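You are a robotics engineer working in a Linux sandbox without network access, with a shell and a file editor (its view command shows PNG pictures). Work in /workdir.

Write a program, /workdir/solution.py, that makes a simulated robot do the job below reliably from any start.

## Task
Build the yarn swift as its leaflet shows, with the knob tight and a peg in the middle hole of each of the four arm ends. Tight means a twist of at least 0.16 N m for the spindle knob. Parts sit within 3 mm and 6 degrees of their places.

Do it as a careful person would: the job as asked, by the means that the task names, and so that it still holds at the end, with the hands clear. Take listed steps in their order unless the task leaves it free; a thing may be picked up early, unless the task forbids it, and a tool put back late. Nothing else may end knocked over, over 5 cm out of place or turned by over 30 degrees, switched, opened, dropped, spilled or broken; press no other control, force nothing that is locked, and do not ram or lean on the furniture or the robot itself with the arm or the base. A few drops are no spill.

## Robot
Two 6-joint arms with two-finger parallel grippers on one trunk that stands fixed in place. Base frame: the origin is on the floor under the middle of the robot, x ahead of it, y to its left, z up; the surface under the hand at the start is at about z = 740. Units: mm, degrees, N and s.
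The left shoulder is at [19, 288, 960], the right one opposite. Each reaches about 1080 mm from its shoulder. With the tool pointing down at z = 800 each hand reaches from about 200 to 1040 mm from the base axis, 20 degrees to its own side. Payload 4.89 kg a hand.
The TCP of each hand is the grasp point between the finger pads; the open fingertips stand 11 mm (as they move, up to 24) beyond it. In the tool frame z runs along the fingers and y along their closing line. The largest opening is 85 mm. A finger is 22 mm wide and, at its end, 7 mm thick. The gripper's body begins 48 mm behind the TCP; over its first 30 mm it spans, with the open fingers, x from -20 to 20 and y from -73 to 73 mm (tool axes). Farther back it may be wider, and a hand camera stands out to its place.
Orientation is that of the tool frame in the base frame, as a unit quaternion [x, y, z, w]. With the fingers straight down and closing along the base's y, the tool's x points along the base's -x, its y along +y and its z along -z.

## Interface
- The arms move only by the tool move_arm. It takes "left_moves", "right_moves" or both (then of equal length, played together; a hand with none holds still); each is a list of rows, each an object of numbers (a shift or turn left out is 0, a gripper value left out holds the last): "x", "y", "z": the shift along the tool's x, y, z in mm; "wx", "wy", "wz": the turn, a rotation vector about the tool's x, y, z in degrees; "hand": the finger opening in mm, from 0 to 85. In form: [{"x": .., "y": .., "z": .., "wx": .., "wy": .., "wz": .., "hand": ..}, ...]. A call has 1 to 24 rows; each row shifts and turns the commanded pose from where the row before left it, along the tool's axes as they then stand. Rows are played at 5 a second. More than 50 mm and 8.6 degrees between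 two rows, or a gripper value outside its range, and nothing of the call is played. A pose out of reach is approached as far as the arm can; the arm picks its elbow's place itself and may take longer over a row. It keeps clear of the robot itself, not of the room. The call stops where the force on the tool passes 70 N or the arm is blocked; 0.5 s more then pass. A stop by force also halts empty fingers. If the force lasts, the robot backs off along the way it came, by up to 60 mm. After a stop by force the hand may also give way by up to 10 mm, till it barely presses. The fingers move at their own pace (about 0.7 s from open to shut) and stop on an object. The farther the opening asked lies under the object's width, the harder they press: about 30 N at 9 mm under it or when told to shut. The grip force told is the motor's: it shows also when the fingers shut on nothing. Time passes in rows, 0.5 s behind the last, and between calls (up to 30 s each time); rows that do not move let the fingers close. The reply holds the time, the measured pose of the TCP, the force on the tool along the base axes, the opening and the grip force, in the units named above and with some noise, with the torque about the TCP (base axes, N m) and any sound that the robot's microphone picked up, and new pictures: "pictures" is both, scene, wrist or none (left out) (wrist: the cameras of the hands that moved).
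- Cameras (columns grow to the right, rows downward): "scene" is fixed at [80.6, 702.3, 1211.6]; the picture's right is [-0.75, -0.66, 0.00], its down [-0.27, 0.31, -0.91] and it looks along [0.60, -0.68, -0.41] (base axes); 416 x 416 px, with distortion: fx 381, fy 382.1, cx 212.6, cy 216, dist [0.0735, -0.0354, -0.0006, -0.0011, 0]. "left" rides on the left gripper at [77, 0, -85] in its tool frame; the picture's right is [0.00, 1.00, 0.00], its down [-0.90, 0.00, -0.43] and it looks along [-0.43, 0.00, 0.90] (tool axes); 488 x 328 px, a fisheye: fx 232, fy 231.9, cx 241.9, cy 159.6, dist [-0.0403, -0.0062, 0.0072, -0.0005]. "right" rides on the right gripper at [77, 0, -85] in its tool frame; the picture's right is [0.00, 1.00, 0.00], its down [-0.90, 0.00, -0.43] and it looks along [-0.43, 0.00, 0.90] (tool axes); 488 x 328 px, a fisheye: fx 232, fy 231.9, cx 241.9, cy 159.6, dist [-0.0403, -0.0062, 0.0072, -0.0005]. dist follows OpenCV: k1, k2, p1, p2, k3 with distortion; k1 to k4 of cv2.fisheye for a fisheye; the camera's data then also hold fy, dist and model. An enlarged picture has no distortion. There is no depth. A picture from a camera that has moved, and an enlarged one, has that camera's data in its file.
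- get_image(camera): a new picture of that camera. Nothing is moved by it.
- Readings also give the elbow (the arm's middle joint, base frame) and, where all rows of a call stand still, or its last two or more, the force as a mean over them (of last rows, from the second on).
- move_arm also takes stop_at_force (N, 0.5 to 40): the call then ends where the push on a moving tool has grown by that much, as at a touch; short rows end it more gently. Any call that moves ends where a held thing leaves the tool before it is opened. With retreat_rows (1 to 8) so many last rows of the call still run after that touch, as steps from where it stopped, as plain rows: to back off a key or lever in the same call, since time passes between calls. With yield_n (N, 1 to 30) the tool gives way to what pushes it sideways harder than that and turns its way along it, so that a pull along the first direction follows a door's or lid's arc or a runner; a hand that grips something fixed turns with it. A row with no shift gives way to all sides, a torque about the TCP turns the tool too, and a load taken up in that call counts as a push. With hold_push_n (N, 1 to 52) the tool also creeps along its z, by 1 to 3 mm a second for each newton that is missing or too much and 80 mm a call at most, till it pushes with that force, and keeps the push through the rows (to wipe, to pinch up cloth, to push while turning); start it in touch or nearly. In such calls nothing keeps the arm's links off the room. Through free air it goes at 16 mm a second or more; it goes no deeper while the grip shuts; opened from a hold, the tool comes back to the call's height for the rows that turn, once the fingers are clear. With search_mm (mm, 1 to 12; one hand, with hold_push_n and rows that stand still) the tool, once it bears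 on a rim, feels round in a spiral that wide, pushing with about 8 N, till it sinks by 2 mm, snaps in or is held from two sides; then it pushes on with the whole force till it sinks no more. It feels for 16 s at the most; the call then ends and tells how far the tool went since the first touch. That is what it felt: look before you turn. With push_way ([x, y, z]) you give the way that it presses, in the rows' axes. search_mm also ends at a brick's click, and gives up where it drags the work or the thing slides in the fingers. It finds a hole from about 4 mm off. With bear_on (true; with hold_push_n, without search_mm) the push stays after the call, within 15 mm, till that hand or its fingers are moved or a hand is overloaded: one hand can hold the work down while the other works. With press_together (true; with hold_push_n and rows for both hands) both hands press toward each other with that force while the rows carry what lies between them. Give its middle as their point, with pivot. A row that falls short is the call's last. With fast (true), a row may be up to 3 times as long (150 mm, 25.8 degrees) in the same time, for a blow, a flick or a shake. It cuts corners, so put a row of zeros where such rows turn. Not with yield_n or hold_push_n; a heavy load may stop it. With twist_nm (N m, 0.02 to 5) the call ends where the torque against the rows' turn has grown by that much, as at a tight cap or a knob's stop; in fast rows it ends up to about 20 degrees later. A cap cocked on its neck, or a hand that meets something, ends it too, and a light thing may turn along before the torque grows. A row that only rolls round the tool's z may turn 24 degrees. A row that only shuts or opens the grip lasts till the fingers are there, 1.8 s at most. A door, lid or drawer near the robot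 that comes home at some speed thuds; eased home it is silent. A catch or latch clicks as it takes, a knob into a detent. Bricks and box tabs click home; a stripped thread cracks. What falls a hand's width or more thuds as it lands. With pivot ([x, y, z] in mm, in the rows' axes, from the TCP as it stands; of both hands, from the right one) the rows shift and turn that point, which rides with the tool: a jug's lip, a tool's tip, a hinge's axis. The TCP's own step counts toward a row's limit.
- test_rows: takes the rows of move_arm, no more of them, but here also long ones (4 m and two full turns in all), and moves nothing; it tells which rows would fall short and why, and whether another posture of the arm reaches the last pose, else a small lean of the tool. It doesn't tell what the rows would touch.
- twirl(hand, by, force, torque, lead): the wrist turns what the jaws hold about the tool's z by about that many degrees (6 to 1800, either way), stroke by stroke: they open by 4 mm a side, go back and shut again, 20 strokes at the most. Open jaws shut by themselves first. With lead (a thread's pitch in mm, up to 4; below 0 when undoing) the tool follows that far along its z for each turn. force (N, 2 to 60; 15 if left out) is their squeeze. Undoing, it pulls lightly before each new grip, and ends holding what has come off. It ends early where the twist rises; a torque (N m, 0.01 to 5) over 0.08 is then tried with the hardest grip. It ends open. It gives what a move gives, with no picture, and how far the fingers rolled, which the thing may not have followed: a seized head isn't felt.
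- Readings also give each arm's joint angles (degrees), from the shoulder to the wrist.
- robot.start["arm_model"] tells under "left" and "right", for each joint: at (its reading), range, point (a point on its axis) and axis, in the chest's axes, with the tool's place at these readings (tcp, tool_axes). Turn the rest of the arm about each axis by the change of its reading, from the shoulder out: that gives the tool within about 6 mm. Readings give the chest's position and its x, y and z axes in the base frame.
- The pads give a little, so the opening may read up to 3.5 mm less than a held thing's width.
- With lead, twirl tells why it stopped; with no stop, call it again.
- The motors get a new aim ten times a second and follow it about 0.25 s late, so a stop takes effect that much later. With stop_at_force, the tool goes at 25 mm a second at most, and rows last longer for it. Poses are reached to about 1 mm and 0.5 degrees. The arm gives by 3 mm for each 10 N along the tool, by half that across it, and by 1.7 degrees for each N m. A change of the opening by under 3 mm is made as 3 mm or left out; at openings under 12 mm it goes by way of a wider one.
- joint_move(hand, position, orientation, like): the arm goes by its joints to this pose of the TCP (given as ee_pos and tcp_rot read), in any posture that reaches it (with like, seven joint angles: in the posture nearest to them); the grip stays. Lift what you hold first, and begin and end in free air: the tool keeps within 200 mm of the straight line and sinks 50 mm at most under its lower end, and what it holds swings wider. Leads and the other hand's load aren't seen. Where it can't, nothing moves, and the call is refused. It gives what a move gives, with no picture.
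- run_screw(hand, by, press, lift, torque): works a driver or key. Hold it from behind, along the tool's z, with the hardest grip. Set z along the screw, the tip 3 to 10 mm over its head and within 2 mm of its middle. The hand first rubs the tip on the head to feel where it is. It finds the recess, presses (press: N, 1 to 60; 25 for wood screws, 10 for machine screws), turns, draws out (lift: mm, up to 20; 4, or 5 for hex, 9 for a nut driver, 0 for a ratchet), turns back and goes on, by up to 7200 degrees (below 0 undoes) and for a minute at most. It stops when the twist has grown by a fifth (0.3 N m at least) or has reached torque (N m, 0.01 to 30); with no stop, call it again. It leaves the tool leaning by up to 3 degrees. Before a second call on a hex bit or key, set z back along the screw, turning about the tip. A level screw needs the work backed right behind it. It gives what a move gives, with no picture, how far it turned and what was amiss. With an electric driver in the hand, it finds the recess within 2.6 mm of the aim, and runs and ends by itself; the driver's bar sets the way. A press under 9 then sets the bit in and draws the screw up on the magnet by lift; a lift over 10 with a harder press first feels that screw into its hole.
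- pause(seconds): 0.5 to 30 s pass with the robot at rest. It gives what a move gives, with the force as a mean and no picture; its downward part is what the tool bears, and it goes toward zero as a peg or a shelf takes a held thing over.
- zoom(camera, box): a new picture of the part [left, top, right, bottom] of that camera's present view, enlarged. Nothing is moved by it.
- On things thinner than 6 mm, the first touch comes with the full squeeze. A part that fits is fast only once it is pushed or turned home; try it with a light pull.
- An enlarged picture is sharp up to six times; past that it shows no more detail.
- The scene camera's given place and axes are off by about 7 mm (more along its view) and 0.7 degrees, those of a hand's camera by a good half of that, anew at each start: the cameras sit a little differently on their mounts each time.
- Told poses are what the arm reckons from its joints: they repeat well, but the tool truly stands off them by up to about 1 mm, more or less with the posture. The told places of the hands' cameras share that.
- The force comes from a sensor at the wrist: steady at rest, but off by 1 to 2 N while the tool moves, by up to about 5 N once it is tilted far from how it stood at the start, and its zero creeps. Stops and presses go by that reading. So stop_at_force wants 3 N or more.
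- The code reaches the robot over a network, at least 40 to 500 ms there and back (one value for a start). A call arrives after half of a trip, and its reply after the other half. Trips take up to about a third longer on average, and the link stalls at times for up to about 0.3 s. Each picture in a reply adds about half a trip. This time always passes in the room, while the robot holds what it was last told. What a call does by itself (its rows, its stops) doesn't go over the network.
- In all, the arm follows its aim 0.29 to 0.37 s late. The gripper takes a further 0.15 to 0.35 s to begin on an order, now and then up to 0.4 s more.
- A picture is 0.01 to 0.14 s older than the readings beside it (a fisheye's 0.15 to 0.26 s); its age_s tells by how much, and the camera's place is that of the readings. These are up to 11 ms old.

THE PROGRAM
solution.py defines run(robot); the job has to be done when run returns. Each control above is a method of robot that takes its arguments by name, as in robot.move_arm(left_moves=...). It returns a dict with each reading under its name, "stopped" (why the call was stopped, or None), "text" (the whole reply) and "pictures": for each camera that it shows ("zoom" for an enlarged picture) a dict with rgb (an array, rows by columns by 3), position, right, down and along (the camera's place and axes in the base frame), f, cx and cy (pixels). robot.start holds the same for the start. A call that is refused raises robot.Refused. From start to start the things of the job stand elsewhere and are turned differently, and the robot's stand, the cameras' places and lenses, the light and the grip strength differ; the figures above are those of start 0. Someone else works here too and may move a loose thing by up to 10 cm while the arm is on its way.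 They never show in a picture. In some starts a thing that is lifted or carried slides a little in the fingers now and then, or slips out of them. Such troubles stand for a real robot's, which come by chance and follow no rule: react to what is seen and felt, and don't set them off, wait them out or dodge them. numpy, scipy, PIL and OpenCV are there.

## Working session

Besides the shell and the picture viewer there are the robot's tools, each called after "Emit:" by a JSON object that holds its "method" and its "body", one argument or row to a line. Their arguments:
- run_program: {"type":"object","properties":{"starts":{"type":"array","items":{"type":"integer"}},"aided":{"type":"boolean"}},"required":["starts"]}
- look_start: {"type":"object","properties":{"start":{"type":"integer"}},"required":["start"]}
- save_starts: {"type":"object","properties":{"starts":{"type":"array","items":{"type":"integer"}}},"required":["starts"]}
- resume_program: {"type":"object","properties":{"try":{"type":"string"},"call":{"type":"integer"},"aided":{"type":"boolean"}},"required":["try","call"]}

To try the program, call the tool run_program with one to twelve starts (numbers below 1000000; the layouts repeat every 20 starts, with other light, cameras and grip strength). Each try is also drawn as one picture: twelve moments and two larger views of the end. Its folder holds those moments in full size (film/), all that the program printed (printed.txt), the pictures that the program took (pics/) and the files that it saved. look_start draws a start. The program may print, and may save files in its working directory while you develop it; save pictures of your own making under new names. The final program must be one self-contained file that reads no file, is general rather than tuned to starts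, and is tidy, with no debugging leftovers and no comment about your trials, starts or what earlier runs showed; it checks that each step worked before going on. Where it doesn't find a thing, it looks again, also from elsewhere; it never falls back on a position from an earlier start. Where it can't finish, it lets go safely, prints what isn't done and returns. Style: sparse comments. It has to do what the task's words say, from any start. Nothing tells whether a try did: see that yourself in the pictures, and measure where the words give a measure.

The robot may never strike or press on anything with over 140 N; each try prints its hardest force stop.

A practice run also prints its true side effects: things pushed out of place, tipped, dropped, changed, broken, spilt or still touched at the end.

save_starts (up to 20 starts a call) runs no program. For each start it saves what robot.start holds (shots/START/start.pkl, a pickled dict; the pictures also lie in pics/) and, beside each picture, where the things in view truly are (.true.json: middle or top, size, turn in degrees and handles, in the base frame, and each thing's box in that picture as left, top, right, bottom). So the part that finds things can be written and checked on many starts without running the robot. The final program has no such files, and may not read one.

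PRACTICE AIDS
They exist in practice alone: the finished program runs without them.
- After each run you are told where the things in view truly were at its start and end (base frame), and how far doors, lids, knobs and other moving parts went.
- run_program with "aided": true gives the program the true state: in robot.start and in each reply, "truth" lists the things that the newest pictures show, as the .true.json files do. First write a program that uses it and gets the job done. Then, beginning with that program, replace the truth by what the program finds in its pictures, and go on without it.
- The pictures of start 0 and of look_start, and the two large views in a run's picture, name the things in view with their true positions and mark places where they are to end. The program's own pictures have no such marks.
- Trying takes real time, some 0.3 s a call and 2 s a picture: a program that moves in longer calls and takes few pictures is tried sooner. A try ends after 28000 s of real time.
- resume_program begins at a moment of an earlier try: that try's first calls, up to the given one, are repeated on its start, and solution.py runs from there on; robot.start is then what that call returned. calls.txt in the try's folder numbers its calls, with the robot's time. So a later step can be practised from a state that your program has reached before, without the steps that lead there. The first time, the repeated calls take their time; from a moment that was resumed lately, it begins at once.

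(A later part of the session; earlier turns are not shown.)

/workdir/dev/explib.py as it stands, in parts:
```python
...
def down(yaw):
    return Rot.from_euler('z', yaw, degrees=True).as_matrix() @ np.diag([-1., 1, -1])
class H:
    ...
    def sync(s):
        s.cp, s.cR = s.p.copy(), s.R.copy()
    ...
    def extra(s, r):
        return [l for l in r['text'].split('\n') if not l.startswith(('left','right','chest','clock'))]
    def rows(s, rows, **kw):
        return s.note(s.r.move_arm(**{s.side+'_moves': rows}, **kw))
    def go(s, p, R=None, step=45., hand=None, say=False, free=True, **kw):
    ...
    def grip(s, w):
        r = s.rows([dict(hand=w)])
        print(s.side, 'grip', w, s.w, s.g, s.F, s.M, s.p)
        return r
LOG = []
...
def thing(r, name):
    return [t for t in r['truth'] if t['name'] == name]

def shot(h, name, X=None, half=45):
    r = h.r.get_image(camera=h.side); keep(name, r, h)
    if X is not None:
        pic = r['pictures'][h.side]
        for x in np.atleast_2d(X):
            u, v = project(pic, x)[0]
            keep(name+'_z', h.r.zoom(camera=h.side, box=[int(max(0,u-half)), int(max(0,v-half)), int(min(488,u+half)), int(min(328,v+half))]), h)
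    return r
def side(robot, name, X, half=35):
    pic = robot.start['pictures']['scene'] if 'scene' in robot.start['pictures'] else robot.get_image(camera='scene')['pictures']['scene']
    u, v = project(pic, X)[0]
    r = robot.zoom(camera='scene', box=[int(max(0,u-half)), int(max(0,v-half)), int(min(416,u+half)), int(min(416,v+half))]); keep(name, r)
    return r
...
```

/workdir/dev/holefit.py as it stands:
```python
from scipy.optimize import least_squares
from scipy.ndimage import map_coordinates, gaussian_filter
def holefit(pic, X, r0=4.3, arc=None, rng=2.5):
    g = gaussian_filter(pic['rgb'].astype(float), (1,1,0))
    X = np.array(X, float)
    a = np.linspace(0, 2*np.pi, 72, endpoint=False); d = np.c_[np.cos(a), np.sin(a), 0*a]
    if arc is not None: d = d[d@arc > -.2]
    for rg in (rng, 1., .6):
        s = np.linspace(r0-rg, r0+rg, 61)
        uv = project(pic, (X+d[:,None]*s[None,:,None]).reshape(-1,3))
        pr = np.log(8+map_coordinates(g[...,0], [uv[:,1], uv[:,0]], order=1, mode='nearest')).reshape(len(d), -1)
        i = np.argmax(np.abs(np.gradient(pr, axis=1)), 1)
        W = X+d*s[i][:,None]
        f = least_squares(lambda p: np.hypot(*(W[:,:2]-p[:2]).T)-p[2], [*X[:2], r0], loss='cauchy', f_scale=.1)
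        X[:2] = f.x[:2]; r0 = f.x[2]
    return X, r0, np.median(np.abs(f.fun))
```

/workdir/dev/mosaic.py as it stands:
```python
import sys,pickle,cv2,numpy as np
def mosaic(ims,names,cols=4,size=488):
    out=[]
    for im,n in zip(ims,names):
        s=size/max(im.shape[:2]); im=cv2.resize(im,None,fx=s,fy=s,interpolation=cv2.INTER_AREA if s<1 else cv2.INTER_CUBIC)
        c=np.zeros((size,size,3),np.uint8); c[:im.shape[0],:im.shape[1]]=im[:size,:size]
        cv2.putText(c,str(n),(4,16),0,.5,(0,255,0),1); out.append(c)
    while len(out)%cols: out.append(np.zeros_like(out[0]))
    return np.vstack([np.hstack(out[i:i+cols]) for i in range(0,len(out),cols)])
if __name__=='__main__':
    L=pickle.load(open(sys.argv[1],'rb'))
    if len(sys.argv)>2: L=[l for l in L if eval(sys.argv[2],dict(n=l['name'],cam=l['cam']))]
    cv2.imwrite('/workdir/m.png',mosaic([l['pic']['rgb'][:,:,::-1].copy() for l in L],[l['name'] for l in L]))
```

```bash
cd /workdir; cat > dev/exp_peg.py <<'EOF'
import time
def run(robot):
    robot.start.update(robot.pause(seconds=.5))
    L, h = H(robot,'left'), H(robot,'right')
    robot.start['pictures'] = robot.get_image(camera='scene')['pictures']
    def pegs():
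        r = robot.get_image(camera='right')
        print('    ', [(t['name'][:5], t['centre'], t['yaw'], t['tilt'], t['foot_top_z']) for t in r['truth'] if t['name'] in ('pale swift arm','dark swift arm') or t['name']=='swift peg' and t['centre'][2] > 830])
        return r
    for off in ([0,0],[0,0],[.4,0],[-.4,0],[0,.4],[0,-.4]):
        r = pegs(); t = thing(r, 'pale swift arm')[0]; a = np.radians(t['yaw']-180)
        P = np.array([*t['centre'][:2], 0.]) + 145*np.array([np.cos(a), np.sin(a), 0])
        h.go(P+918*Z+[3,3,0], down(0)); h.go(P+918*Z)
        r = shot(h, 'hole', [P+[5.7,0,815]], 25)
        X, r0, e = holefit(LOG[-1]['pic'], P+[5.7,0,815]); X, r0, e = holefit(LOG[-1]['pic'], X)
        g = X - h.R@[-5.78, .68, 103]; g[2] = 0; print('hole', X, r0, e, g); g = g+[*off,0]
        for k in range(5):
            h.go(g+908*Z+[3,3,0], down(0)); h.go(g+903*Z)
            if np.linalg.norm(h.p[:2]-g[:2]) < .2: break
        p0 = h.p.copy(); t = time.time()
        r = h.go([*h.cp[:2], 884], step=2, free=False, stop_at_force=3)
        print('OFF', off, k, p0-g, h.p-g, h.F, h.M, time.time()-t); pegs()
        side(robot, str(off), P+830*Z, 25)
        h.sync(); h.go(h.p+38*Z, step=2, free=False); h.sync()
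EOF
cat dev/explib.py dev/holefit.py dev/exp_peg.py > solution.py
```

```text
(no output)
```

Emit:
{"method": "resume_program", "body": {
  "try": "017_start0",
  "call": 235,
  "aided": true
}}

```text
start 0: the program ran to its end; ended at 556 s after 92 calls; force stops 0; side effects: sw peg1 is still touched; picture: runs/019_start0/film.png
truly, at the start (base frame, mm): spindle foot middle [786.0, 3.0, 790.0], turned 80.0 degrees; cross foot middle [677.0, 273.0, 760.0], turned 92.0 degrees; bearing collar middle [597.0, 314.0, 766.0], turned 39.0 degrees; pale swift arm middle [526.0, 248.0, 759.0], turned -89.0 degrees; dark swift arm middle [595.0, -135.0, 759.0], turned -89.0 degrees; swift peg middle [691.0, -213.0, 810.0], turned -89.0 degrees; swift peg middle [692.0, -273.0, 810.0], turned -89.0 degrees; swift peg middle [751.0, -212.0, 810.0], turned -89.0 degrees; swift peg middle [752.0, -272.0, 810.0], turned -89.0 degrees; spindle knob middle [667.0, -95.0, 764.0], turned -16.0 degrees; swift board middle [665.0, 61.0, 753.0], turned -89.0 degrees
truly, at the end (base frame, mm): spindle foot middle [666.0, 11.0, 790.0], turned -59.0 degrees; cross foot middle [666.0, 11.0, 760.0], turned -149.0 degrees; bearing collar middle [666.0, 11.0, 784.0], turned 24.0 degrees; pale swift arm middle [666.0, 10.0, 807.0], turned 122.0 degrees; dark swift arm middle [666.0, 10.0, 807.0], turned 32.0 degrees; swift peg middle [743.0, -112.0, 895.0], turned -45.0 degrees; swift peg middle [692.0, -273.0, 810.0], turned -89.0 degrees; swift peg middle [751.0, -212.0, 810.0], turned -89.0 degrees; swift peg middle [752.0, -272.0, 810.0], turned -89.0 degrees; spindle knob middle [666.0, 11.0, 830.0], turned 68.0 degrees; swift board middle [665.0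, 61.0, 753.0], turned -89.0 degrees; yellow baby jumper middle [972.0, -209.0, 769.0], its own corners (two of the hem, then the upper outer ends) [[931.0, -138.0, 746.0], [1038.0, -320.0, 749.0], [1023.0, -180.0, 748.0], [1015.0, -181.0, 745.0]], the middle of its top edge [1009.0, -152.0, 759.0], 21% lying open; finishing basket middle [975.0, -225.0, 780.0], turned -90.0 degrees; swift leaflet middle [981.0, 193.0, 873.0], turned -89.0 degrees
.595184087753296
     [('pale ', [663.0, 16.0, 808.0], 122.0, 5, [783.0, 833.0]), ('dark ', [663.0, 16.0, 808.0], 32.0, 5, [796.0, 820.0]), ('swift', [739.0, -108.0, 858.0], -45.0, 0, [800.0, 916.0])]
     [('pale ', [663.0, 15.0, 807.0], 122.0, 0, [799.0, 815.0]), ('dark ', [663.0, 15.0, 807.0], 32.0, 0, [799.0, 815.0]), ('swift', [740.0, -108.0, 895.0], -45.0, 0, [837.0, 953.0])]
hole [ 745.87 -107.08  815.  ] 4.217100447451509 0.02979802121067987 [ 740.3  -108.21    0.  ]
OFF [0.4, 0] 0 [ -0.1   -0.09 902.3 ] [  0.1    0.31 884.6 ] [-0.3 -0.2  2.4] [ 0.06 -0.07  0.02] 8.105669021606445
     [('pale ', [664.0, 15.0, 808.0], 122.0, 5, [783.0, 833.0]), ('dark ', [664.0, 15.0, 808.0], 32.0, 5, [796.0, 820.0]), ('swift', [741.0, -109.0, 858.0], -45.0, 0, [800.0, 915.0])]
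     [('pale ', [664.0, 14.0, 807.0], 122.0, 0, [799.0, 815.0]), ('dark ', [664.0, 14.0, 807.0], 32.0, 0, [799.0, 815.0]), ('swift', [741.0, -109.0, 895.0], -45.0, 0, [837.0, 952.0])]
hole [ 746.76 -108.59  815.  ] 4.211349462008755 0.03439161046077199 [ 741.18 -109.68    0.  ]
OFF [-0.4, 0] 0 [ -0.08  -0.02 902.9 ] [  0.12   0.48 884.7 ] [0.1 0.3 2.6] [0.01 0.02 0.01] 8.06311297416687
     [('pale ', [665.0, 13.0, 808.0], 122.0, 5, [783.0, 833.0]), ('dark ', [664.0, 14.0, 808.0], 32.0, 5, [796.0, 820.0]), ('swift', [741.0, -110.0, 858.0], -45.0, 0, [800.0, 915.0])]
     [('pale ', [665.0, 13.0, 807.0], 122.0, 0, [799.0, 815.0]), ('dark ', [665.0, 13.0, 807.0], 32.0, 0, [799.0, 815.0]), ('swift', [741.0, -110.0, 895.0], -45.0, 0, [838.0, 953.0])]
hole [ 747.54 -109.19  815.  ] 4.217544023835623 0.03038136862412255 [ 741.97 -110.32    0.  ]
OFF [0, 0.4] 0 [ -0.07  -0.08 903.3 ] [  0.23  -0.08 885.4 ] [ 0.1 -0.6  2.2] [-0.03 -0.08  0.02] 7.797403573989868
     [('pale ', [665.0, 12.0, 808.0], 122.0, 5, [783.0, 833.0]), ('dark ', [665.0, 13.0, 808.0], 32.0, 5, [796.0, 820.0]), ('swift', [742.0, -110.0, 858.0], -45.0, 0, [801.0, 916.0])]
     [('pale ', [665.0, 12.0, 807.0], 122.0, 0, [799.0, 815.0]), ('dark ', [665.0, 12.0, 807.0], 32.0, 0, [799.0, 815.0]), ('swift', [742.0, -110.0, 895.0], -45.0, 0, [837.0, 953.0])]
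hole [ 748.07 -109.5   815.  ] 4.215392940047816 0.03597256562957307 [ 742.7 -110.8    0. ]
OFF [0, -0.4] 4 [ -0.3   0.4 902.7] [ -0.3   0.  884.5] [-1.   1.4  2.4] [0.17 0.04 0.  ] 8.115556478500366
     [('pale ', [665.0, 12.0, 808.0], 122.0, 5, [783.0, 833.0]), ('dark ', [665.0, 12.0, 808.0], 32.0, 5, [796.0, 820.0]), ('swift', [742.0, -112.0, 858.0], -45.0, 0, [800.0, 915.0])]
```

```bash
cd /workdir; cut -c1-230 runs/019_start0/printed.txt | head -60;  python3 dev/mosaic.py runs/019_start0/log.pkl "cam=='zoom'"
```

```text
     [('pale ', [662.0, 18.0, 807.0], 122.0, 0, [799.0, 815.0]), ('dark ', [662.0, 18.0, 807.0], 32.0, 0, [799.0, 815.0]), ('swift', [739.0, -105.0, 879.0], -44.0, 0, [821.0, 936.0])]
hole [ 744.02 -104.98  815.  ] 4.20275794504294 0.03995117612094479 [ 738.25 -105.9     0.  ]
OFF [0, 0] 4 [ -0.15  -0.2  902.5 ] [ -0.25   0.1  884.5 ] [0.1 0.4 2.3] [-0.03  0.01  0.01] 9.22463345527649
     [('pale ', [662.0, 17.0, 808.0], 122.0, 5, [783.0, 833.0]), ('dark ', [662.0, 17.0, 808.0], 32.0, 5, [796.0, 820.0]), ('swift', [738.0, -106.0, 857.0], -45.0, 0, [800.0, 915.0])]
     [('pale ', [663.0, 16.0, 807.0], 122.0, 0, [799.0, 815.0]), ('dark ', [663.0, 16.0, 807.0], 32.0, 0, [799.0, 815.0]), ('swift', [739.0, -107.0, 894.0], -45.0, 0, [837.0, 952.0])]
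hole [ 744.92 -106.21  815.  ] 4.214009452605649 0.03394845600445917 [ 739.34 -107.3     0.  ]
OFF [0, 0] 4 [ -0.44  -0.3  903.5 ] [ -0.34   0.1  884.9 ] [0.1 0.2 2.7] [0.03 0.02 0.  ] 8.595184087753296
     [('pale ', [663.0, 16.0, 808.0], 122.0, 5, [783.0, 833.0]), ('dark ', [663.0, 16.0, 808.0], 32.0, 5, [796.0, 820.0]), ('swift', [739.0, -108.0, 858.0], -45.0, 0, [800.0, 916.0])]
     [('pale ', [663.0, 15.0, 807.0], 122.0, 0, [799.0, 815.0]), ('dark ', [663.0, 15.0, 807.0], 32.0, 0, [799.0, 815.0]), ('swift', [740.0, -108.0, 895.0], -45.0, 0, [837.0, 953.0])]
hole [ 745.87 -107.08  815.  ] 4.217100447451509 0.02979802121067987 [ 740.3  -108.21    0.  ]
OFF [0.4, 0] 0 [ -0.1   -0.09 902.3 ] [  0.1    0.31 884.6 ] [-0.3 -0.2  2.4] [ 0.06 -0.07  0.02] 8.105669021606445
     [('pale ', [664.0, 15.0, 808.0], 122.0, 5, [783.0, 833.0]), ('dark ', [664.0, 15.0, 808.0], 32.0, 5, [796.0, 820.0]), ('swift', [741.0, -109.0, 858.0], -45.0, 0, [800.0, 915.0])]
     [('pale ', [664.0, 14.0, 807.0], 122.0, 0, [799.0, 815.0]), ('dark ', [664.0, 14.0, 807.0], 32.0, 0, [799.0, 815.0]), ('swift', [741.0, -109.0, 895.0], -45.0, 0, [837.0, 952.0])]
hole [ 746.76 -108.59  815.  ] 4.211349462008755 0.03439161046077199 [ 741.18 -109.68    0.  ]
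OFF [-0.4, 0] 0 [ -0.08  -0.02 902.9 ] [  0.12   0.48 884.7 ] [0.1 0.3 2.6] [0.01 0.02 0.01] 8.06311297416687
     [('pale ', [665.0, 13.0, 808.0], 122.0, 5, [783.0, 833.0]), ('dark ', [664.0, 14.0, 808.0], 32.0, 5, [796.0, 820.0]), ('swift', [741.0, -110.0, 858.0], -45.0, 0, [800.0, 915.0])]
     [('pale ', [665.0, 13.0, 807.0], 122.0, 0, [799.0, 815.0]), ('dark ', [665.0, 13.0, 807.0], 32.0, 0, [799.0, 815.0]), ('swift', [741.0, -110.0, 895.0], -45.0, 0, [838.0, 953.0])]
hole [ 747.54 -109.19  815.  ] 4.217544023835623 0.03038136862412255 [ 741.97 -110.32    0.  ]
OFF [0, 0.4] 0 [ -0.07  -0.08 903.3 ] [  0.23  -0.08 885.4 ] [ 0.1 -0.6  2.2] [-0.03 -0.08  0.02] 7.797403573989868
     [('pale ', [665.0, 12.0, 808.0], 122.0, 5, [783.0, 833.0]), ('dark ', [665.0, 13.0, 808.0], 32.0, 5, [796.0, 820.0]), ('swift', [742.0, -110.0, 858.0], -45.0, 0, [801.0, 916.0])]
     [('pale ', [665.0, 12.0, 807.0], 122.0, 0, [799.0, 815.0]), ('dark ', [665.0, 12.0, 807.0], 32.0, 0, [799.0, 815.0]), ('swift', [742.0, -110.0, 895.0], -45.0, 0, [837.0, 953.0])]
hole [ 748.07 -109.5   815.  ] 4.215392940047816 0.03597256562957307 [ 742.7 -110.8    0. ]
OFF [0, -0.4] 4 [ -0.3   0.4 902.7] [ -0.3   0.  884.5] [-1.   1.4  2.4] [0.17 0.04 0.  ] 8.115556478500366
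     [('pale ', [665.0, 12.0, 808.0], 122.0, 5, [783.0, 833.0]), ('dark ', [665.0, 12.0, 808.0], 32.0, 5, [796.0, 820.0]), ('swift', [742.0, -112.0, 858.0], -45.0, 0, [800.0, 915.0])]
```

```bash
cd /workdir; python3 dev/mosaic.py runs/019_start0/log.pkl "cam=='zoom' and n in ('[0, 0]','[0.4, 0]','[0, 0.4]')"; grep -n "" runs/019_start0/calls.txt | sed -n 236,256p
```

```text
236:236 461.4 s pause
237:237 461.5 s get_image
238:238 461.6 s get_image
239:239 462.6 s move_arm
240:240 463.6 s move_arm
241:241 463.7 s get_image
242:242 463.8 s zoom
243:243 464.8 s move_arm
244:244 465.8 s move_arm
245:245 466.7 s move_arm
246:246 467.8 s move_arm
247:247 468.8 s move_arm
248:248 469.9 s move_arm
249:249 470.9 s move_arm
250:250 471.8 s move_arm
251:251 472.8 s move_arm
252:252 473.7 s move_arm
253:253 476.5 s move_arm
254:254 476.6 s get_image
255:255 476.7 s zoom
256:256 481.3 s move_arm
```

View /workdir/m.png

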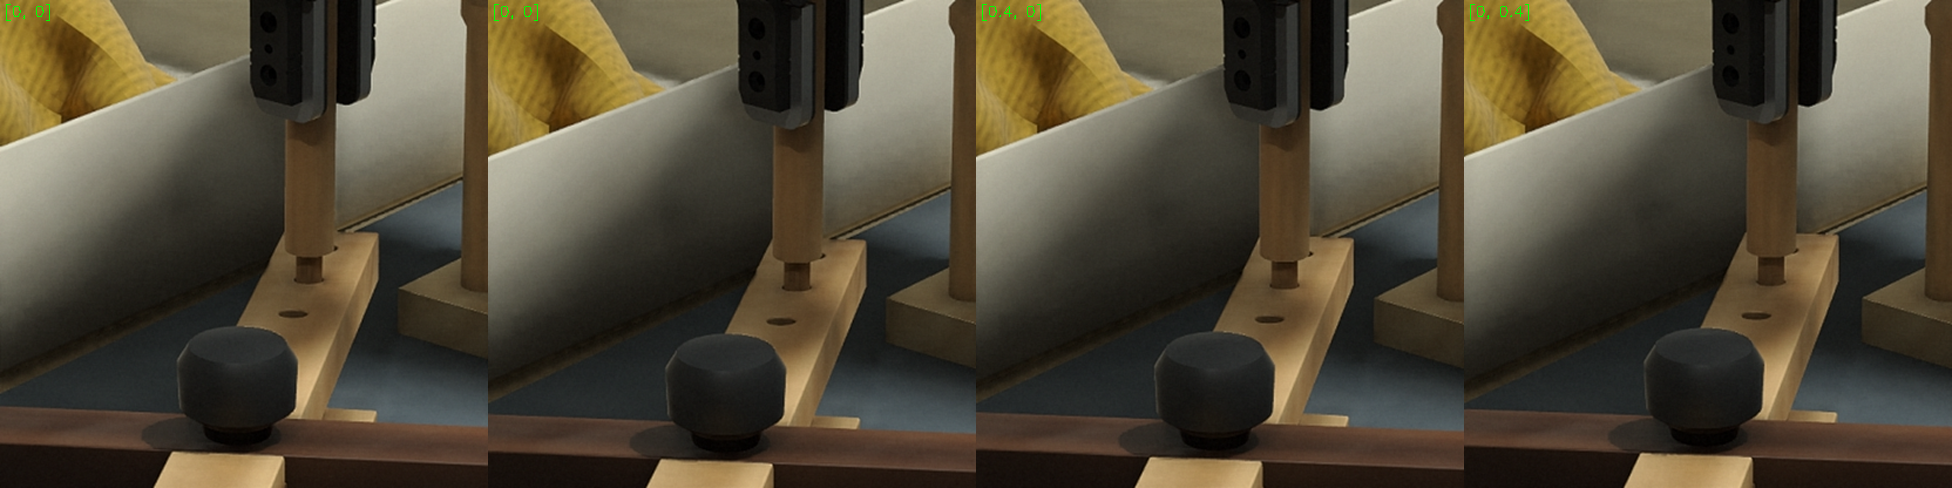

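```bash
cd /workdir; cat > dev/exp_peg.py <<'EOF'
import time
def run(robot):
    robot.start.update(robot.pause(seconds=.5))
    L, h = H(robot,'left'), H(robot,'right')
    robot.start['pictures'] = robot.get_image(camera='scene')['pictures']
    def pegs():
        r = robot.get_image(camera='right')
        print('    ', [(t['name'][:5], t['centre'], t['yaw'], t['tilt'], t['foot_top_z']) for t in r['truth'] if t['name'] in ('pale swift arm','spindle foot') or t['name']=='swift peg' and t['centre'][2] > 830])
        return r
    P = np.array([738., -106, 0])
    for k in range(12):
        r = h.rows([dict(z=2.),dict(z=0),dict(z=0)])
        print(k, h.p, r['right_mean force'], h.M, h.extra(r)); pegs()
        if k%3 == 2: side(robot, str(k), P+830*Z, 25)
        if r['right_mean force'][2] > 25: break
    side(robot, 'end', P+830*Z, 25)
    h.rows([dict(z=-3.)]*4); print(h.p, h.F); pegs()
    h.grip(30); pegs(); side(robot, 'end', P+830*Z, 25)
EOF
cat dev/explib.py dev/holefit.py dev/exp_peg.py > solution.py
```

```text
(no output)
```

Emit:
{"method": "resume_program", "body": {
  "try": "019_start0",
  "call": 255,
  "aided": true
}}

```text
start 0: the program ran to its end; ended at 500 s after 36 calls; force stops 0; side effects: none; picture: runs/020_start0/film.png
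truly, at the start (base frame, mm): spindle foot middle [786.0, 3.0, 790.0], turned 80.0 degrees; cross foot middle [677.0, 273.0, 760.0], turned 92.0 degrees; bearing collar middle [597.0, 314.0, 766.0], turned 39.0 degrees; pale swift arm middle [526.0, 248.0, 759.0], turned -89.0 degrees; dark swift arm middle [595.0, -135.0, 759.0], turned -89.0 degrees; swift peg middle [691.0, -213.0, 810.0], turned -89.0 degrees; swift peg middle [692.0, -273.0, 810.0], turned -89.0 degrees; swift peg middle [751.0, -212.0, 810.0], turned -89.0 degrees; swift peg middle [752.0, -272.0, 810.0], turned -89.0 degrees; spindle knob middle [667.0, -95.0, 764.0], turned -16.0 degrees; swift board middle [665.0, 61.0, 753.0], turned -89.0 degrees
truly, at the end (base frame, mm): spindle foot middle [662.0, 18.0, 790.0], turned -60.0 degrees; cross foot middle [662.0, 18.0, 760.0], turned -149.0 degrees; bearing collar middle [662.0, 18.0, 784.0], turned 24.0 degrees; pale swift arm middle [662.0, 18.0, 807.0], turned 121.0 degrees; dark swift arm middle [662.0, 18.0, 807.0], turned 31.0 degrees; swift peg middle [737.0, -105.0, 862.0], turned -43.0 degrees; swift peg middle [692.0, -273.0, 810.0], turned -89.0 degrees; swift peg middle [751.0, -212.0, 810.0], turned -89.0 degrees; swift peg middle [752.0, -272.0, 810.0], turned -89.0 degrees; spindle knob middle [662.0, 18.0, 830.0], turned 67.0 degrees; swift board middle [665.0, 61.0, 753.0], turned -89.0 degrees; yellow baby jumper middle [972.0, -209.0, 769.0], its own corners (two of the hem, then the upper outer ends) [[931.0, -138.0, 746.0], [1038.0, -320.0, 749.0], [1023.0, -180.0, 748.0], [1015.0, -181.0, 745.0]], the middle of its top edge [1009.0, -152.0, 759.0], 21% lying open; finishing basket middle [975.0, -225.0, 780.0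], turned -90.0 degrees; swift leaflet middle [981.0, 193.0, 873.0], turned -89.0 degrees
]
4 [ 738.5 -105.8  878. ] [0.06, -0.01, 8.57] [0.16 0.2  0.07] []
     [('spind', [662.0, 17.0, 791.0], -60.0, 0, [751.0, 830.0]), ('pale ', [662.0, 17.0, 808.0], 122.0, 6, [779.0, 837.0]), ('swift', [739.0, -106.0, 851.0], -45.0, 0, [793.0, 909.0])]
5 [ 738.8 -105.5  877. ] [-0.18, -0.7, 11.73] [0.23 0.22 0.1 ] []
     [('spind', [662.0, 17.0, 791.0], -60.0, 0, [751.0, 830.0]), ('pale ', [662.0, 17.0, 808.0], 122.0, 6, [778.0, 838.0]), ('swift', [739.0, -106.0, 850.0], -44.0, 1, [793.0, 908.0])]
6 [ 739.  -105.9  876.3] [-0.4, -0.24, 14.09] [0.35 0.26 0.11] []
     [('spind', [662.0, 17.0, 791.0], -60.0, 0, [751.0, 830.0]), ('pale ', [662.0, 17.0, 808.0], 122.0, 7, [778.0, 839.0]), ('swift', [739.0, -106.0, 850.0], -44.0, 1, [792.0, 907.0])]
7 [ 739.1 -106.1  875.8] [-0.64, -0.15, 16.17] [0.41 0.32 0.14] []
     [('spind', [662.0, 17.0, 791.0], -60.0, 0, [751.0, 830.0]), ('pale ', [662.0, 17.0, 808.0], 122.0, 7, [777.0, 839.0]), ('swift', [739.0, -106.0, 849.0], -44.0, 1, [792.0, 907.0])]
8 [ 739.6 -106.1  875.1] [-0.22, -0.31, 19.06] [0.37 0.25 0.12] []
     [('spind', [662.0, 17.0, 791.0], -60.0, 0, [751.0, 830.0]), ('pale ', [662.0, 17.0, 808.0], 122.0, 7, [777.0, 840.0]), ('swift', [739.0, -106.0, 849.0], -44.0, 1, [791.0, 906.0])]
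9 [ 739.8 -106.   874. ] [1.02, -1.41, 21.08] [0.26 0.16 0.07] []
     [('spind', [662.0, 17.0, 791.0], -60.0, 0, [751.0, 830.0]), ('pale ', [662.0, 17.0, 808.0], 122.0, 7, [776.0, 841.0]), ('swift', [740.0, -106.0, 848.0], -43.0, 2, [790.0, 906.0])]
10 [ 740.5 -105.9  873.3] [1.35, -1.43, 22.69] [0.13 0.1  0.04] []
     [('spind', [662.0, 17.0, 791.0], -60.0, 0, [751.0, 830.0]), ('pale ', [662.0, 17.0, 808.0], 122.0, 7, [775.0, 842.0]), ('swift', [740.0, -106.0, 847.0], -43.0, 3, [789.0, 905.0])]
11 [ 740.4 -106.4  872.5] [1.23, -0.97, 24.75] [0.26 0.23 0.03] []
     [('spind', [662.0, 17.0, 791.0], -60.0, 0, [751.0, 830.0]), ('pale ', [662.0, 17.0, 808.0], 121.0, 7, [775.0, 842.0]), ('swift', [740.0, -107.0, 846.0], -43.0, 3, [788.0, 904.0])]
[ 739.5 -106.5  874.4] [ 1.3 -1.2  6.9]
     [('spind', [662.0, 17.0, 791.0], -60.0, 0, [751.0, 830.0]), ('pale ', [662.0, 17.0, 808.0], 121.0, 6, [779.0, 837.0]), ('swift', [739.0, -107.0, 848.0], -44.0, 3, [790.0, 907.0])]
right grip 30 30.4 0.0 [0.2 0.  0.4] [0.   0.03 0.01] [ 739.5 -106.5  874.5]
     [('spind', [662.0, 18.0, 790.0], -60.0, 0, [751.0, 829.0]), ('pale ', [662.0, 18.0, 807.0], 121.0, 0, [799.0, 815.0]), ('swift', [737.0, -105.0, 862.0], -43.0, 2, [804.0, 920.0])]
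```

```bash
cd /workdir; cut -c1-230 runs/020_start0/printed.txt | head -60;  python3 dev/mosaic.py runs/020_start0/log.pkl "cam=='zoom'"
```

```text
0 [ 737.8 -105.8  882.9] [-0.01, 0.06, 2.79] [ 0.05 -0.03  0.  ] []
     [('spind', [662.0, 17.0, 790.0], -60.0, 0, [751.0, 830.0]), ('pale ', [662.0, 17.0, 808.0], 122.0, 5, [782.0, 835.0]), ('swift', [738.0, -106.0, 856.0], -45.0, 0, [798.0, 913.0])]
1 [ 738.  -105.6  881.1] [0.24, -0.09, 3.69] [0.08 0.04 0.  ] []
     [('spind', [662.0, 17.0, 790.0], -60.0, 0, [751.0, 830.0]), ('pale ', [662.0, 17.0, 808.0], 122.0, 6, [781.0, 836.0]), ('swift', [738.0, -106.0, 854.0], -45.0, 0, [796.0, 912.0])]
2 [ 738.3 -105.7  879.6] [-0.76, 1.23, 5.05] [0.16 0.04 0.01] []
     [('spind', [662.0, 17.0, 790.0], -60.0, 0, [751.0, 830.0]), ('pale ', [662.0, 17.0, 808.0], 122.0, 6, [780.0, 836.0]), ('swift', [739.0, -106.0, 853.0], -45.0, 0, [795.0, 910.0])]
3 [ 738.8 -105.4  878.4] [-0.1, -0.07, 7.02] [0.15 0.16 0.05] []
     [('spind', [662.0, 17.0, 790.0], -60.0, 0, [751.0, 830.0]), ('pale ', [662.0, 17.0, 808.0], 122.0, 6, [780.0, 837.0]), ('swift', [739.0, -106.0, 851.0], -45.0, 0, [794.0, 909.0])]
4 [ 738.5 -105.8  878. ] [0.06, -0.01, 8.57] [0.16 0.2  0.07] []
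     [('spind', [662.0, 17.0, 791.0], -60.0, 0, [751.0, 830.0]), ('pale ', [662.0, 17.0, 808.0], 122.0, 6, [779.0, 837.0]), ('swift', [739.0, -106.0, 851.0], -45.0, 0, [793.0, 909.0])]
5 [ 738.8 -105.5  877. ] [-0.18, -0.7, 11.73] [0.23 0.22 0.1 ] []
     [('spind', [662.0, 17.0, 791.0], -60.0, 0, [751.0, 830.0]), ('pale ', [662.0, 17.0, 808.0], 122.0, 6, [778.0, 838.0]), ('swift', [739.0, -106.0, 850.0], -44.0, 1, [793.0, 908.0])]
6 [ 739.  -105.9  876.3] [-0.4, -0.24, 14.09] [0.35 0.26 0.11] []
     [('spind', [662.0, 17.0, 791.0], -60.0, 0, [751.0, 830.0]), ('pale ', [662.0, 17.0, 808.0], 122.0, 7, [778.0, 839.0]), ('swift', [739.0, -106.0, 850.0], -44.0, 1, [792.0, 907.0])]
7 [ 739.1 -106.1  875.8] [-0.64, -0.15, 16.17] [0.41 0.32 0.14] []
     [('spind', [662.0, 17.0, 791.0], -60.0, 0, [751.0, 830.0]), ('pale ', [662.0, 17.0, 808.0], 122.0, 7, [777.0, 839.0]), ('swift', [739.0, -106.0, 849.0], -44.0, 1, [792.0, 907.0])]
8 [ 739.6 -106.1  875.1] [-0.22, -0.31, 19.06] [0.37 0.25 0.12] []
     [('spind', [662.0, 17.0, 791.0], -60.0, 0, [751.0, 830.0]), ('pale ', [662.0, 17.0, 808.0], 122.0, 7, [777.0, 840.0]), ('swift', [739.0, -106.0, 849.0], -44.0, 1, [791.0, 906.0])]
9 [ 739.8 -106.   874. ] [1.02, -1.41, 21.08] [0.26 0.16 0.07] []
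     [('spind', [662.0, 17.0, 791.0], -60.0, 0, [751.0, 830.0]), ('pale ', [662.0, 17.0, 808.0], 122.0, 7, [776.0, 841.0]), ('swift', [740.0, -106.0, 848.0], -43.0, 2, [790.0, 906.0])]
10 [ 740.5 -105.9  873.3] [1.35, -1.43, 22.69] [0.13 0.1  0.04] []
     [('spind', [662.0, 17.0, 791.0], -60.0, 0, [751.0, 830.0]), ('pale ', [662.0, 17.0, 808.0], 122.0, 7, [775.0, 842.0]), ('swift', [740.0, -106.0, 847.0], -43.0, 3, [789.0, 905.0])]
11 [ 740.4 -106.4  872.5] [1.23, -0.97, 24.75] [0.26 0.23 0.03] []
     [('spind', [662.0, 17.0, 791.0], -60.0, 0, [751.0, 830.0]), ('pale ', [662.0, 17.0, 808.0], 121.0, 7, [775.0, 842.0]), ('swift', [740.0, -107.0, 846.0], -43.0, 3, [788.0, 904.0])]
[ 739.5 -106.5  874.4] [ 1.3 -1.2  6.9]
     [('spind', [662.0, 17.0, 791.0], -60.0, 0, [751.0, 830.0]), ('pale ', [662.0, 17.0, 808.0], 121.0, 6, [779.0, 837.0]), ('swift', [739.0, -107.0, 848.0], -44.0, 3, [790.0, 907.0])]
right grip 30 30.4 0.0 [0.2 0.  0.4] [0.   0.03 0.01] [ 739.5 -106.5  874.5]
     [('spind', [662.0, 18.0, 790.0], -60.0, 0, [751.0, 829.0]), ('pale ', [662.0, 18.0, 807.0], 121.0, 0, [799.0, 815.0]), ('swift', [737.0, -105.0, 862.0], -43.0, 2, [804.0, 920.0])]
```

```bash
cd /workdir; cat > dev/exp_peg.py <<'EOF'
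import time
def run(robot):
    robot.start.update(robot.pause(seconds=.5))
    L, h = H(robot,'left'), H(robot,'right')
    robot.start['pictures'] = robot.get_image(camera='scene')['pictures']
    def pegs():
        r = robot.get_image(camera='right')
        print('    ', [(t['name'][:5], t['centre'], t['yaw'], t['tilt'], t['foot_top_z']) for t in r['truth'] if t['name'] in ('pale swift arm','spindle foot') or t['name']=='swift peg' and t['centre'][2] > 830])
        return r
    P = np.array([738., -106, 0])
    a = np.radians(-58); out = np.array([np.cos(a), np.sin(a), 0]); ax = np.cross(Z, out)
    Q = Rot.from_rotvec(ax*np.radians(5.5)).as_matrix()
    tip = h.p + 83*h.R[:,2]
    h.go(tip + Q@(h.p-tip), Q@h.cR, step=2, free=False); print(h.p, h.F); pegs()
    for k in range(12):
        r = h.rows([dict(z=2.),dict(z=0),dict(z=0)])
        print(k, h.p, r['right_mean force'], h.M, h.extra(r)); pegs()
        if k%3 == 2: side(robot, str(k), P+830*Z, 25)
        if r['right_mean force'][2] > 18: break
    side(robot, 'end', P+830*Z, 25)
    h.rows([dict(z=-3.)]*4); print(h.p, h.F); pegs()
    h.grip(30); pegs(); side(robot, 'end', P+830*Z, 25)
EOF
cat dev/explib.py dev/holefit.py dev/exp_peg.py > solution.py
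```

```text
(no output)
```

Emit:
{"method": "resume_program", "body": {
  "try": "019_start0",
  "call": 255,
  "aided": true
}}

```text
start 0: the program ran to its end; ended at 501 s after 38 calls; force stops 0; side effects: sw peg1 is still touched; picture: runs/021_start0/film.png
truly, at the start (base frame, mm): spindle foot middle [786.0, 3.0, 790.0], turned 80.0 degrees; cross foot middle [677.0, 273.0, 760.0], turned 92.0 degrees; bearing collar middle [597.0, 314.0, 766.0], turned 39.0 degrees; pale swift arm middle [526.0, 248.0, 759.0], turned -89.0 degrees; dark swift arm middle [595.0, -135.0, 759.0], turned -89.0 degrees; swift peg middle [691.0, -213.0, 810.0], turned -89.0 degrees; swift peg middle [692.0, -273.0, 810.0], turned -89.0 degrees; swift peg middle [751.0, -212.0, 810.0], turned -89.0 degrees; swift peg middle [752.0, -272.0, 810.0], turned -89.0 degrees; spindle knob middle [667.0, -95.0, 764.0], turned -16.0 degrees; swift board middle [665.0, 61.0, 753.0], turned -89.0 degrees
truly, at the end (base frame, mm): spindle foot middle [662.0, 17.0, 790.0], turned -60.0 degrees; cross foot middle [662.0, 17.0, 760.0], turned -149.0 degrees; bearing collar middle [662.0, 17.0, 784.0], turned 24.0 degrees; pale swift arm middle [662.0, 17.0, 807.0], turned 121.0 degrees; dark swift arm middle [662.0, 18.0, 807.0], turned 31.0 degrees; swift peg middle [739.0, -108.0, 855.0], turned -45.0 degrees; swift peg middle [692.0, -273.0, 810.0], turned -89.0 degrees; swift peg middle [751.0, -212.0, 810.0], turned -89.0 degrees; swift peg middle [752.0, -272.0, 810.0], turned -89.0 degrees; spindle knob middle [662.0, 17.0, 830.0], turned 67.0 degrees; swift board middle [665.0, 61.0, 753.0], turned -89.0 degrees; yellow baby jumper middle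 [972.0, -209.0, 769.0], its own corners (two of the hem, then the upper outer ends) [[931.0, -138.0, 746.0], [1038.0, -320.0, 749.0], [1023.0, -180.0, 748.0], [1015.0, -181.0, 745.0]], the middle of its top edge [1009.0, -152.0, 759.0], 21% lying open; finishing basket middle [975.0, -225.0, 780.0], turned -90.0 degrees; swift leaflet middle [981.0, 193.0, 873.0], turned -89.0 degrees
9.0])]
4 [ 741.9 -111.7  874.9] [-0.22, 0.88, 4.58] [0.07 0.02 0.01] []
     [('spind', [662.0, 17.0, 790.0], -60.0, 0, [751.0, 830.0]), ('pale ', [662.0, 17.0, 808.0], 122.0, 6, [781.0, 836.0]), ('swift', [741.0, -110.0, 848.0], -45.0, 6, [790.0, 907.0])]
5 [ 742.1 -111.4  873.2] [-0.34, 0.7, 4.86] [0.05 0.05 0.01] []
     [('spind', [662.0, 17.0, 790.0], -60.0, 0, [751.0, 830.0]), ('pale ', [662.0, 17.0, 808.0], 122.0, 6, [780.0, 836.0]), ('swift', [741.0, -110.0, 847.0], -45.0, 6, [788.0, 905.0])]
6 [ 742.1 -111.6  871.7] [-0.19, 0.41, 5.96] [0.1  0.06 0.03] []
     [('spind', [662.0, 17.0, 790.0], -60.0, 0, [751.0, 830.0]), ('pale ', [662.0, 17.0, 808.0], 122.0, 6, [780.0, 837.0]), ('swift', [741.0, -110.0, 845.0], -44.0, 6, [787.0, 903.0])]
7 [ 742.6 -111.3  871. ] [-0.2, 0.27, 8.44] [0.06 0.1  0.04] []
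     [('spind', [662.0, 17.0, 791.0], -60.0, 0, [751.0, 830.0]), ('pale ', [662.0, 17.0, 808.0], 122.0, 6, [779.0, 838.0]), ('swift', [741.0, -110.0, 844.0], -44.0, 6, [786.0, 903.0])]
8 [ 742.6 -111.3  870.4] [-0.4, 0.41, 11.02] [0.05 0.15 0.03] []
     [('spind', [662.0, 17.0, 791.0], -60.0, 0, [751.0, 830.0]), ('pale ', [662.0, 17.0, 808.0], 122.0, 6, [778.0, 838.0]), ('swift', [742.0, -110.0, 844.0], -44.0, 6, [785.0, 902.0])]
9 [ 742.5 -111.1  869.8] [0.58, -1.05, 13.79] [0.09 0.07 0.  ] []
     [('spind', [662.0, 17.0, 791.0], -60.0, 0, [751.0, 830.0]), ('pale ', [662.0, 17.0, 808.0], 122.0, 7, [777.0, 839.0]), ('swift', [741.0, -110.0, 843.0], -45.0, 6, [785.0, 902.0])]
10 [ 742.4 -111.3  869.3] [0.75, -1.18, 15.93] [0.13 0.07 0.  ] []
     [('spind', [662.0, 17.0, 791.0], -60.0, 0, [751.0, 830.0]), ('pale ', [662.0, 17.0, 808.0], 122.0, 7, [777.0, 840.0]), ('swift', [741.0, -110.0, 843.0], -45.0, 6, [784.0, 901.0])]
11 [ 743.  -110.9  868.7] [0.43, -1.31, 18.86] [0.12 0.11 0.03] []
     [('spind', [662.0, 17.0, 791.0], -60.0, 0, [751.0, 830.0]), ('pale ', [662.0, 17.0, 808.0], 122.0, 7, [776.0, 841.0]), ('swift', [742.0, -109.0, 842.0], -45.0, 6, [784.0, 901.0])]
[ 741.8 -111.7  872.4] [0.1 0.2 3.1]
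     [('spind', [662.0, 17.0, 790.0], -60.0, 0, [751.0, 830.0]), ('pale ', [662.0, 17.0, 808.0], 122.0, 5, [781.0, 835.0]), ('swift', [741.0, -110.0, 846.0], -45.0, 6, [788.0, 904.0])]
right grip 30 30.4 0.0 [-0.1  0.2  1. ] [-0.01 -0.02  0.  ] [ 742.1 -111.4  871.4]
     [('spind', [662.0, 17.0, 790.0], -60.0, 0, [751.0, 829.0]), ('pale ', [662.0, 17.0, 807.0], 121.0, 1, [794.0, 821.0]), ('swift', [739.0, -108.0, 855.0], -45.0, 3, [797.0, 913.0])]
```

```bash
cd /workdir; cut -c1-230 runs/021_start0/printed.txt | head -60;  python3 dev/mosaic.py runs/021_start0/log.pkl "cam=='zoom'"
```

```text
[ 742.6 -112.6  883.9] [-0.5  0.7  1.6]
     [('spind', [662.0, 17.0, 790.0], -60.0, 0, [751.0, 830.0]), ('pale ', [662.0, 17.0, 808.0], 122.0, 5, [784.0, 833.0]), ('swift', [742.0, -111.0, 857.0], -45.0, 6, [799.0, 916.0])]
0 [ 742.5 -112.4  882.5] [-0.52, 0.47, 2.94] [ 0.06 -0.02  0.  ] []
     [('spind', [662.0, 17.0, 790.0], -60.0, 0, [751.0, 830.0]), ('pale ', [662.0, 17.0, 808.0], 122.0, 5, [782.0, 835.0]), ('swift', [741.0, -111.0, 856.0], -45.0, 6, [797.0, 914.0])]
1 [ 742.5 -112.2  880.6] [-0.35, 0.37, 3.95] [0.1  0.   0.01] []
     [('spind', [662.0, 17.0, 790.0], -60.0, 0, [751.0, 830.0]), ('pale ', [662.0, 17.0, 808.0], 122.0, 6, [781.0, 836.0]), ('swift', [741.0, -111.0, 854.0], -45.0, 6, [795.0, 912.0])]
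2 [ 742.4 -112.   879. ] [-0.42, 0.37, 4.42] [0.12 0.06 0.  ] []
     [('spind', [662.0, 17.0, 790.0], -60.0, 0, [751.0, 830.0]), ('pale ', [662.0, 17.0, 808.0], 122.0, 6, [780.0, 836.0]), ('swift', [741.0, -110.0, 852.0], -45.0, 6, [794.0, 911.0])]
3 [ 742.6 -111.6  877.4] [-0.42, 0.47, 4.87] [0.1  0.01 0.  ] []
     [('spind', [662.0, 17.0, 790.0], -60.0, 0, [751.0, 830.0]), ('pale ', [662.0, 17.0, 808.0], 122.0, 6, [780.0, 836.0]), ('swift', [742.0, -110.0, 851.0], -45.0, 6, [792.0, 909.0])]
4 [ 741.9 -111.7  874.9] [-0.22, 0.88, 4.58] [0.07 0.02 0.01] []
     [('spind', [662.0, 17.0, 790.0], -60.0, 0, [751.0, 830.0]), ('pale ', [662.0, 17.0, 808.0], 122.0, 6, [781.0, 836.0]), ('swift', [741.0, -110.0, 848.0], -45.0, 6, [790.0, 907.0])]
5 [ 742.1 -111.4  873.2] [-0.34, 0.7, 4.86] [0.05 0.05 0.01] []
     [('spind', [662.0, 17.0, 790.0], -60.0, 0, [751.0, 830.0]), ('pale ', [662.0, 17.0, 808.0], 122.0, 6, [780.0, 836.0]), ('swift', [741.0, -110.0, 847.0], -45.0, 6, [788.0, 905.0])]
6 [ 742.1 -111.6  871.7] [-0.19, 0.41, 5.96] [0.1  0.06 0.03] []
     [('spind', [662.0, 17.0, 790.0], -60.0, 0, [751.0, 830.0]), ('pale ', [662.0, 17.0, 808.0], 122.0, 6, [780.0, 837.0]), ('swift', [741.0, -110.0, 845.0], -44.0, 6, [787.0, 903.0])]
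7 [ 742.6 -111.3  871. ] [-0.2, 0.27, 8.44] [0.06 0.1  0.04] []
     [('spind', [662.0, 17.0, 791.0], -60.0, 0, [751.0, 830.0]), ('pale ', [662.0, 17.0, 808.0], 122.0, 6, [779.0, 838.0]), ('swift', [741.0, -110.0, 844.0], -44.0, 6, [786.0, 903.0])]
8 [ 742.6 -111.3  870.4] [-0.4, 0.41, 11.02] [0.05 0.15 0.03] []
     [('spind', [662.0, 17.0, 791.0], -60.0, 0, [751.0, 830.0]), ('pale ', [662.0, 17.0, 808.0], 122.0, 6, [778.0, 838.0]), ('swift', [742.0, -110.0, 844.0], -44.0, 6, [785.0, 902.0])]
9 [ 742.5 -111.1  869.8] [0.58, -1.05, 13.79] [0.09 0.07 0.  ] []
     [('spind', [662.0, 17.0, 791.0], -60.0, 0, [751.0, 830.0]), ('pale ', [662.0, 17.0, 808.0], 122.0, 7, [777.0, 839.0]), ('swift', [741.0, -110.0, 843.0], -45.0, 6, [785.0, 902.0])]
10 [ 742.4 -111.3  869.3] [0.75, -1.18, 15.93] [0.13 0.07 0.  ] []
     [('spind', [662.0, 17.0, 791.0], -60.0, 0, [751.0, 830.0]), ('pale ', [662.0, 17.0, 808.0], 122.0, 7, [777.0, 840.0]), ('swift', [741.0, -110.0, 843.0], -45.0, 6, [784.0, 901.0])]
11 [ 743.  -110.9  868.7] [0.43, -1.31, 18.86] [0.12 0.11 0.03] []
     [('spind', [662.0, 17.0, 791.0], -60.0, 0, [751.0, 830.0]), ('pale ', [662.0, 17.0, 808.0], 122.0, 7, [776.0, 841.0]), ('swift', [742.0, -109.0, 842.0], -45.0, 6, [784.0, 901.0])]
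[ 741.8 -111.7  872.4] [0.1 0.2 3.1]
     [('spind', [662.0, 17.0, 790.0], -60.0, 0, [751.0, 830.0]), ('pale ', [662.0, 17.0, 808.0], 122.0, 5, [781.0, 835.0]), ('swift', [741.0, -110.0, 846.0], -45.0, 6, [788.0, 904.0])]
right grip 30 30.4 0.0 [-0.1  0.2  1. ] [-0.01 -0.02  0.  ] [ 742.1 -111.4  871.4]
     [('spind', [662.0, 17.0, 790.0], -60.0, 0, [751.0, 829.0]), ('pale ', [662.0, 17.0, 807.0], 121.0, 1, [794.0, 821.0]), ('swift', [739.0, -108.0, 855.0], -45.0, 3, [797.0, 913.0])]
```

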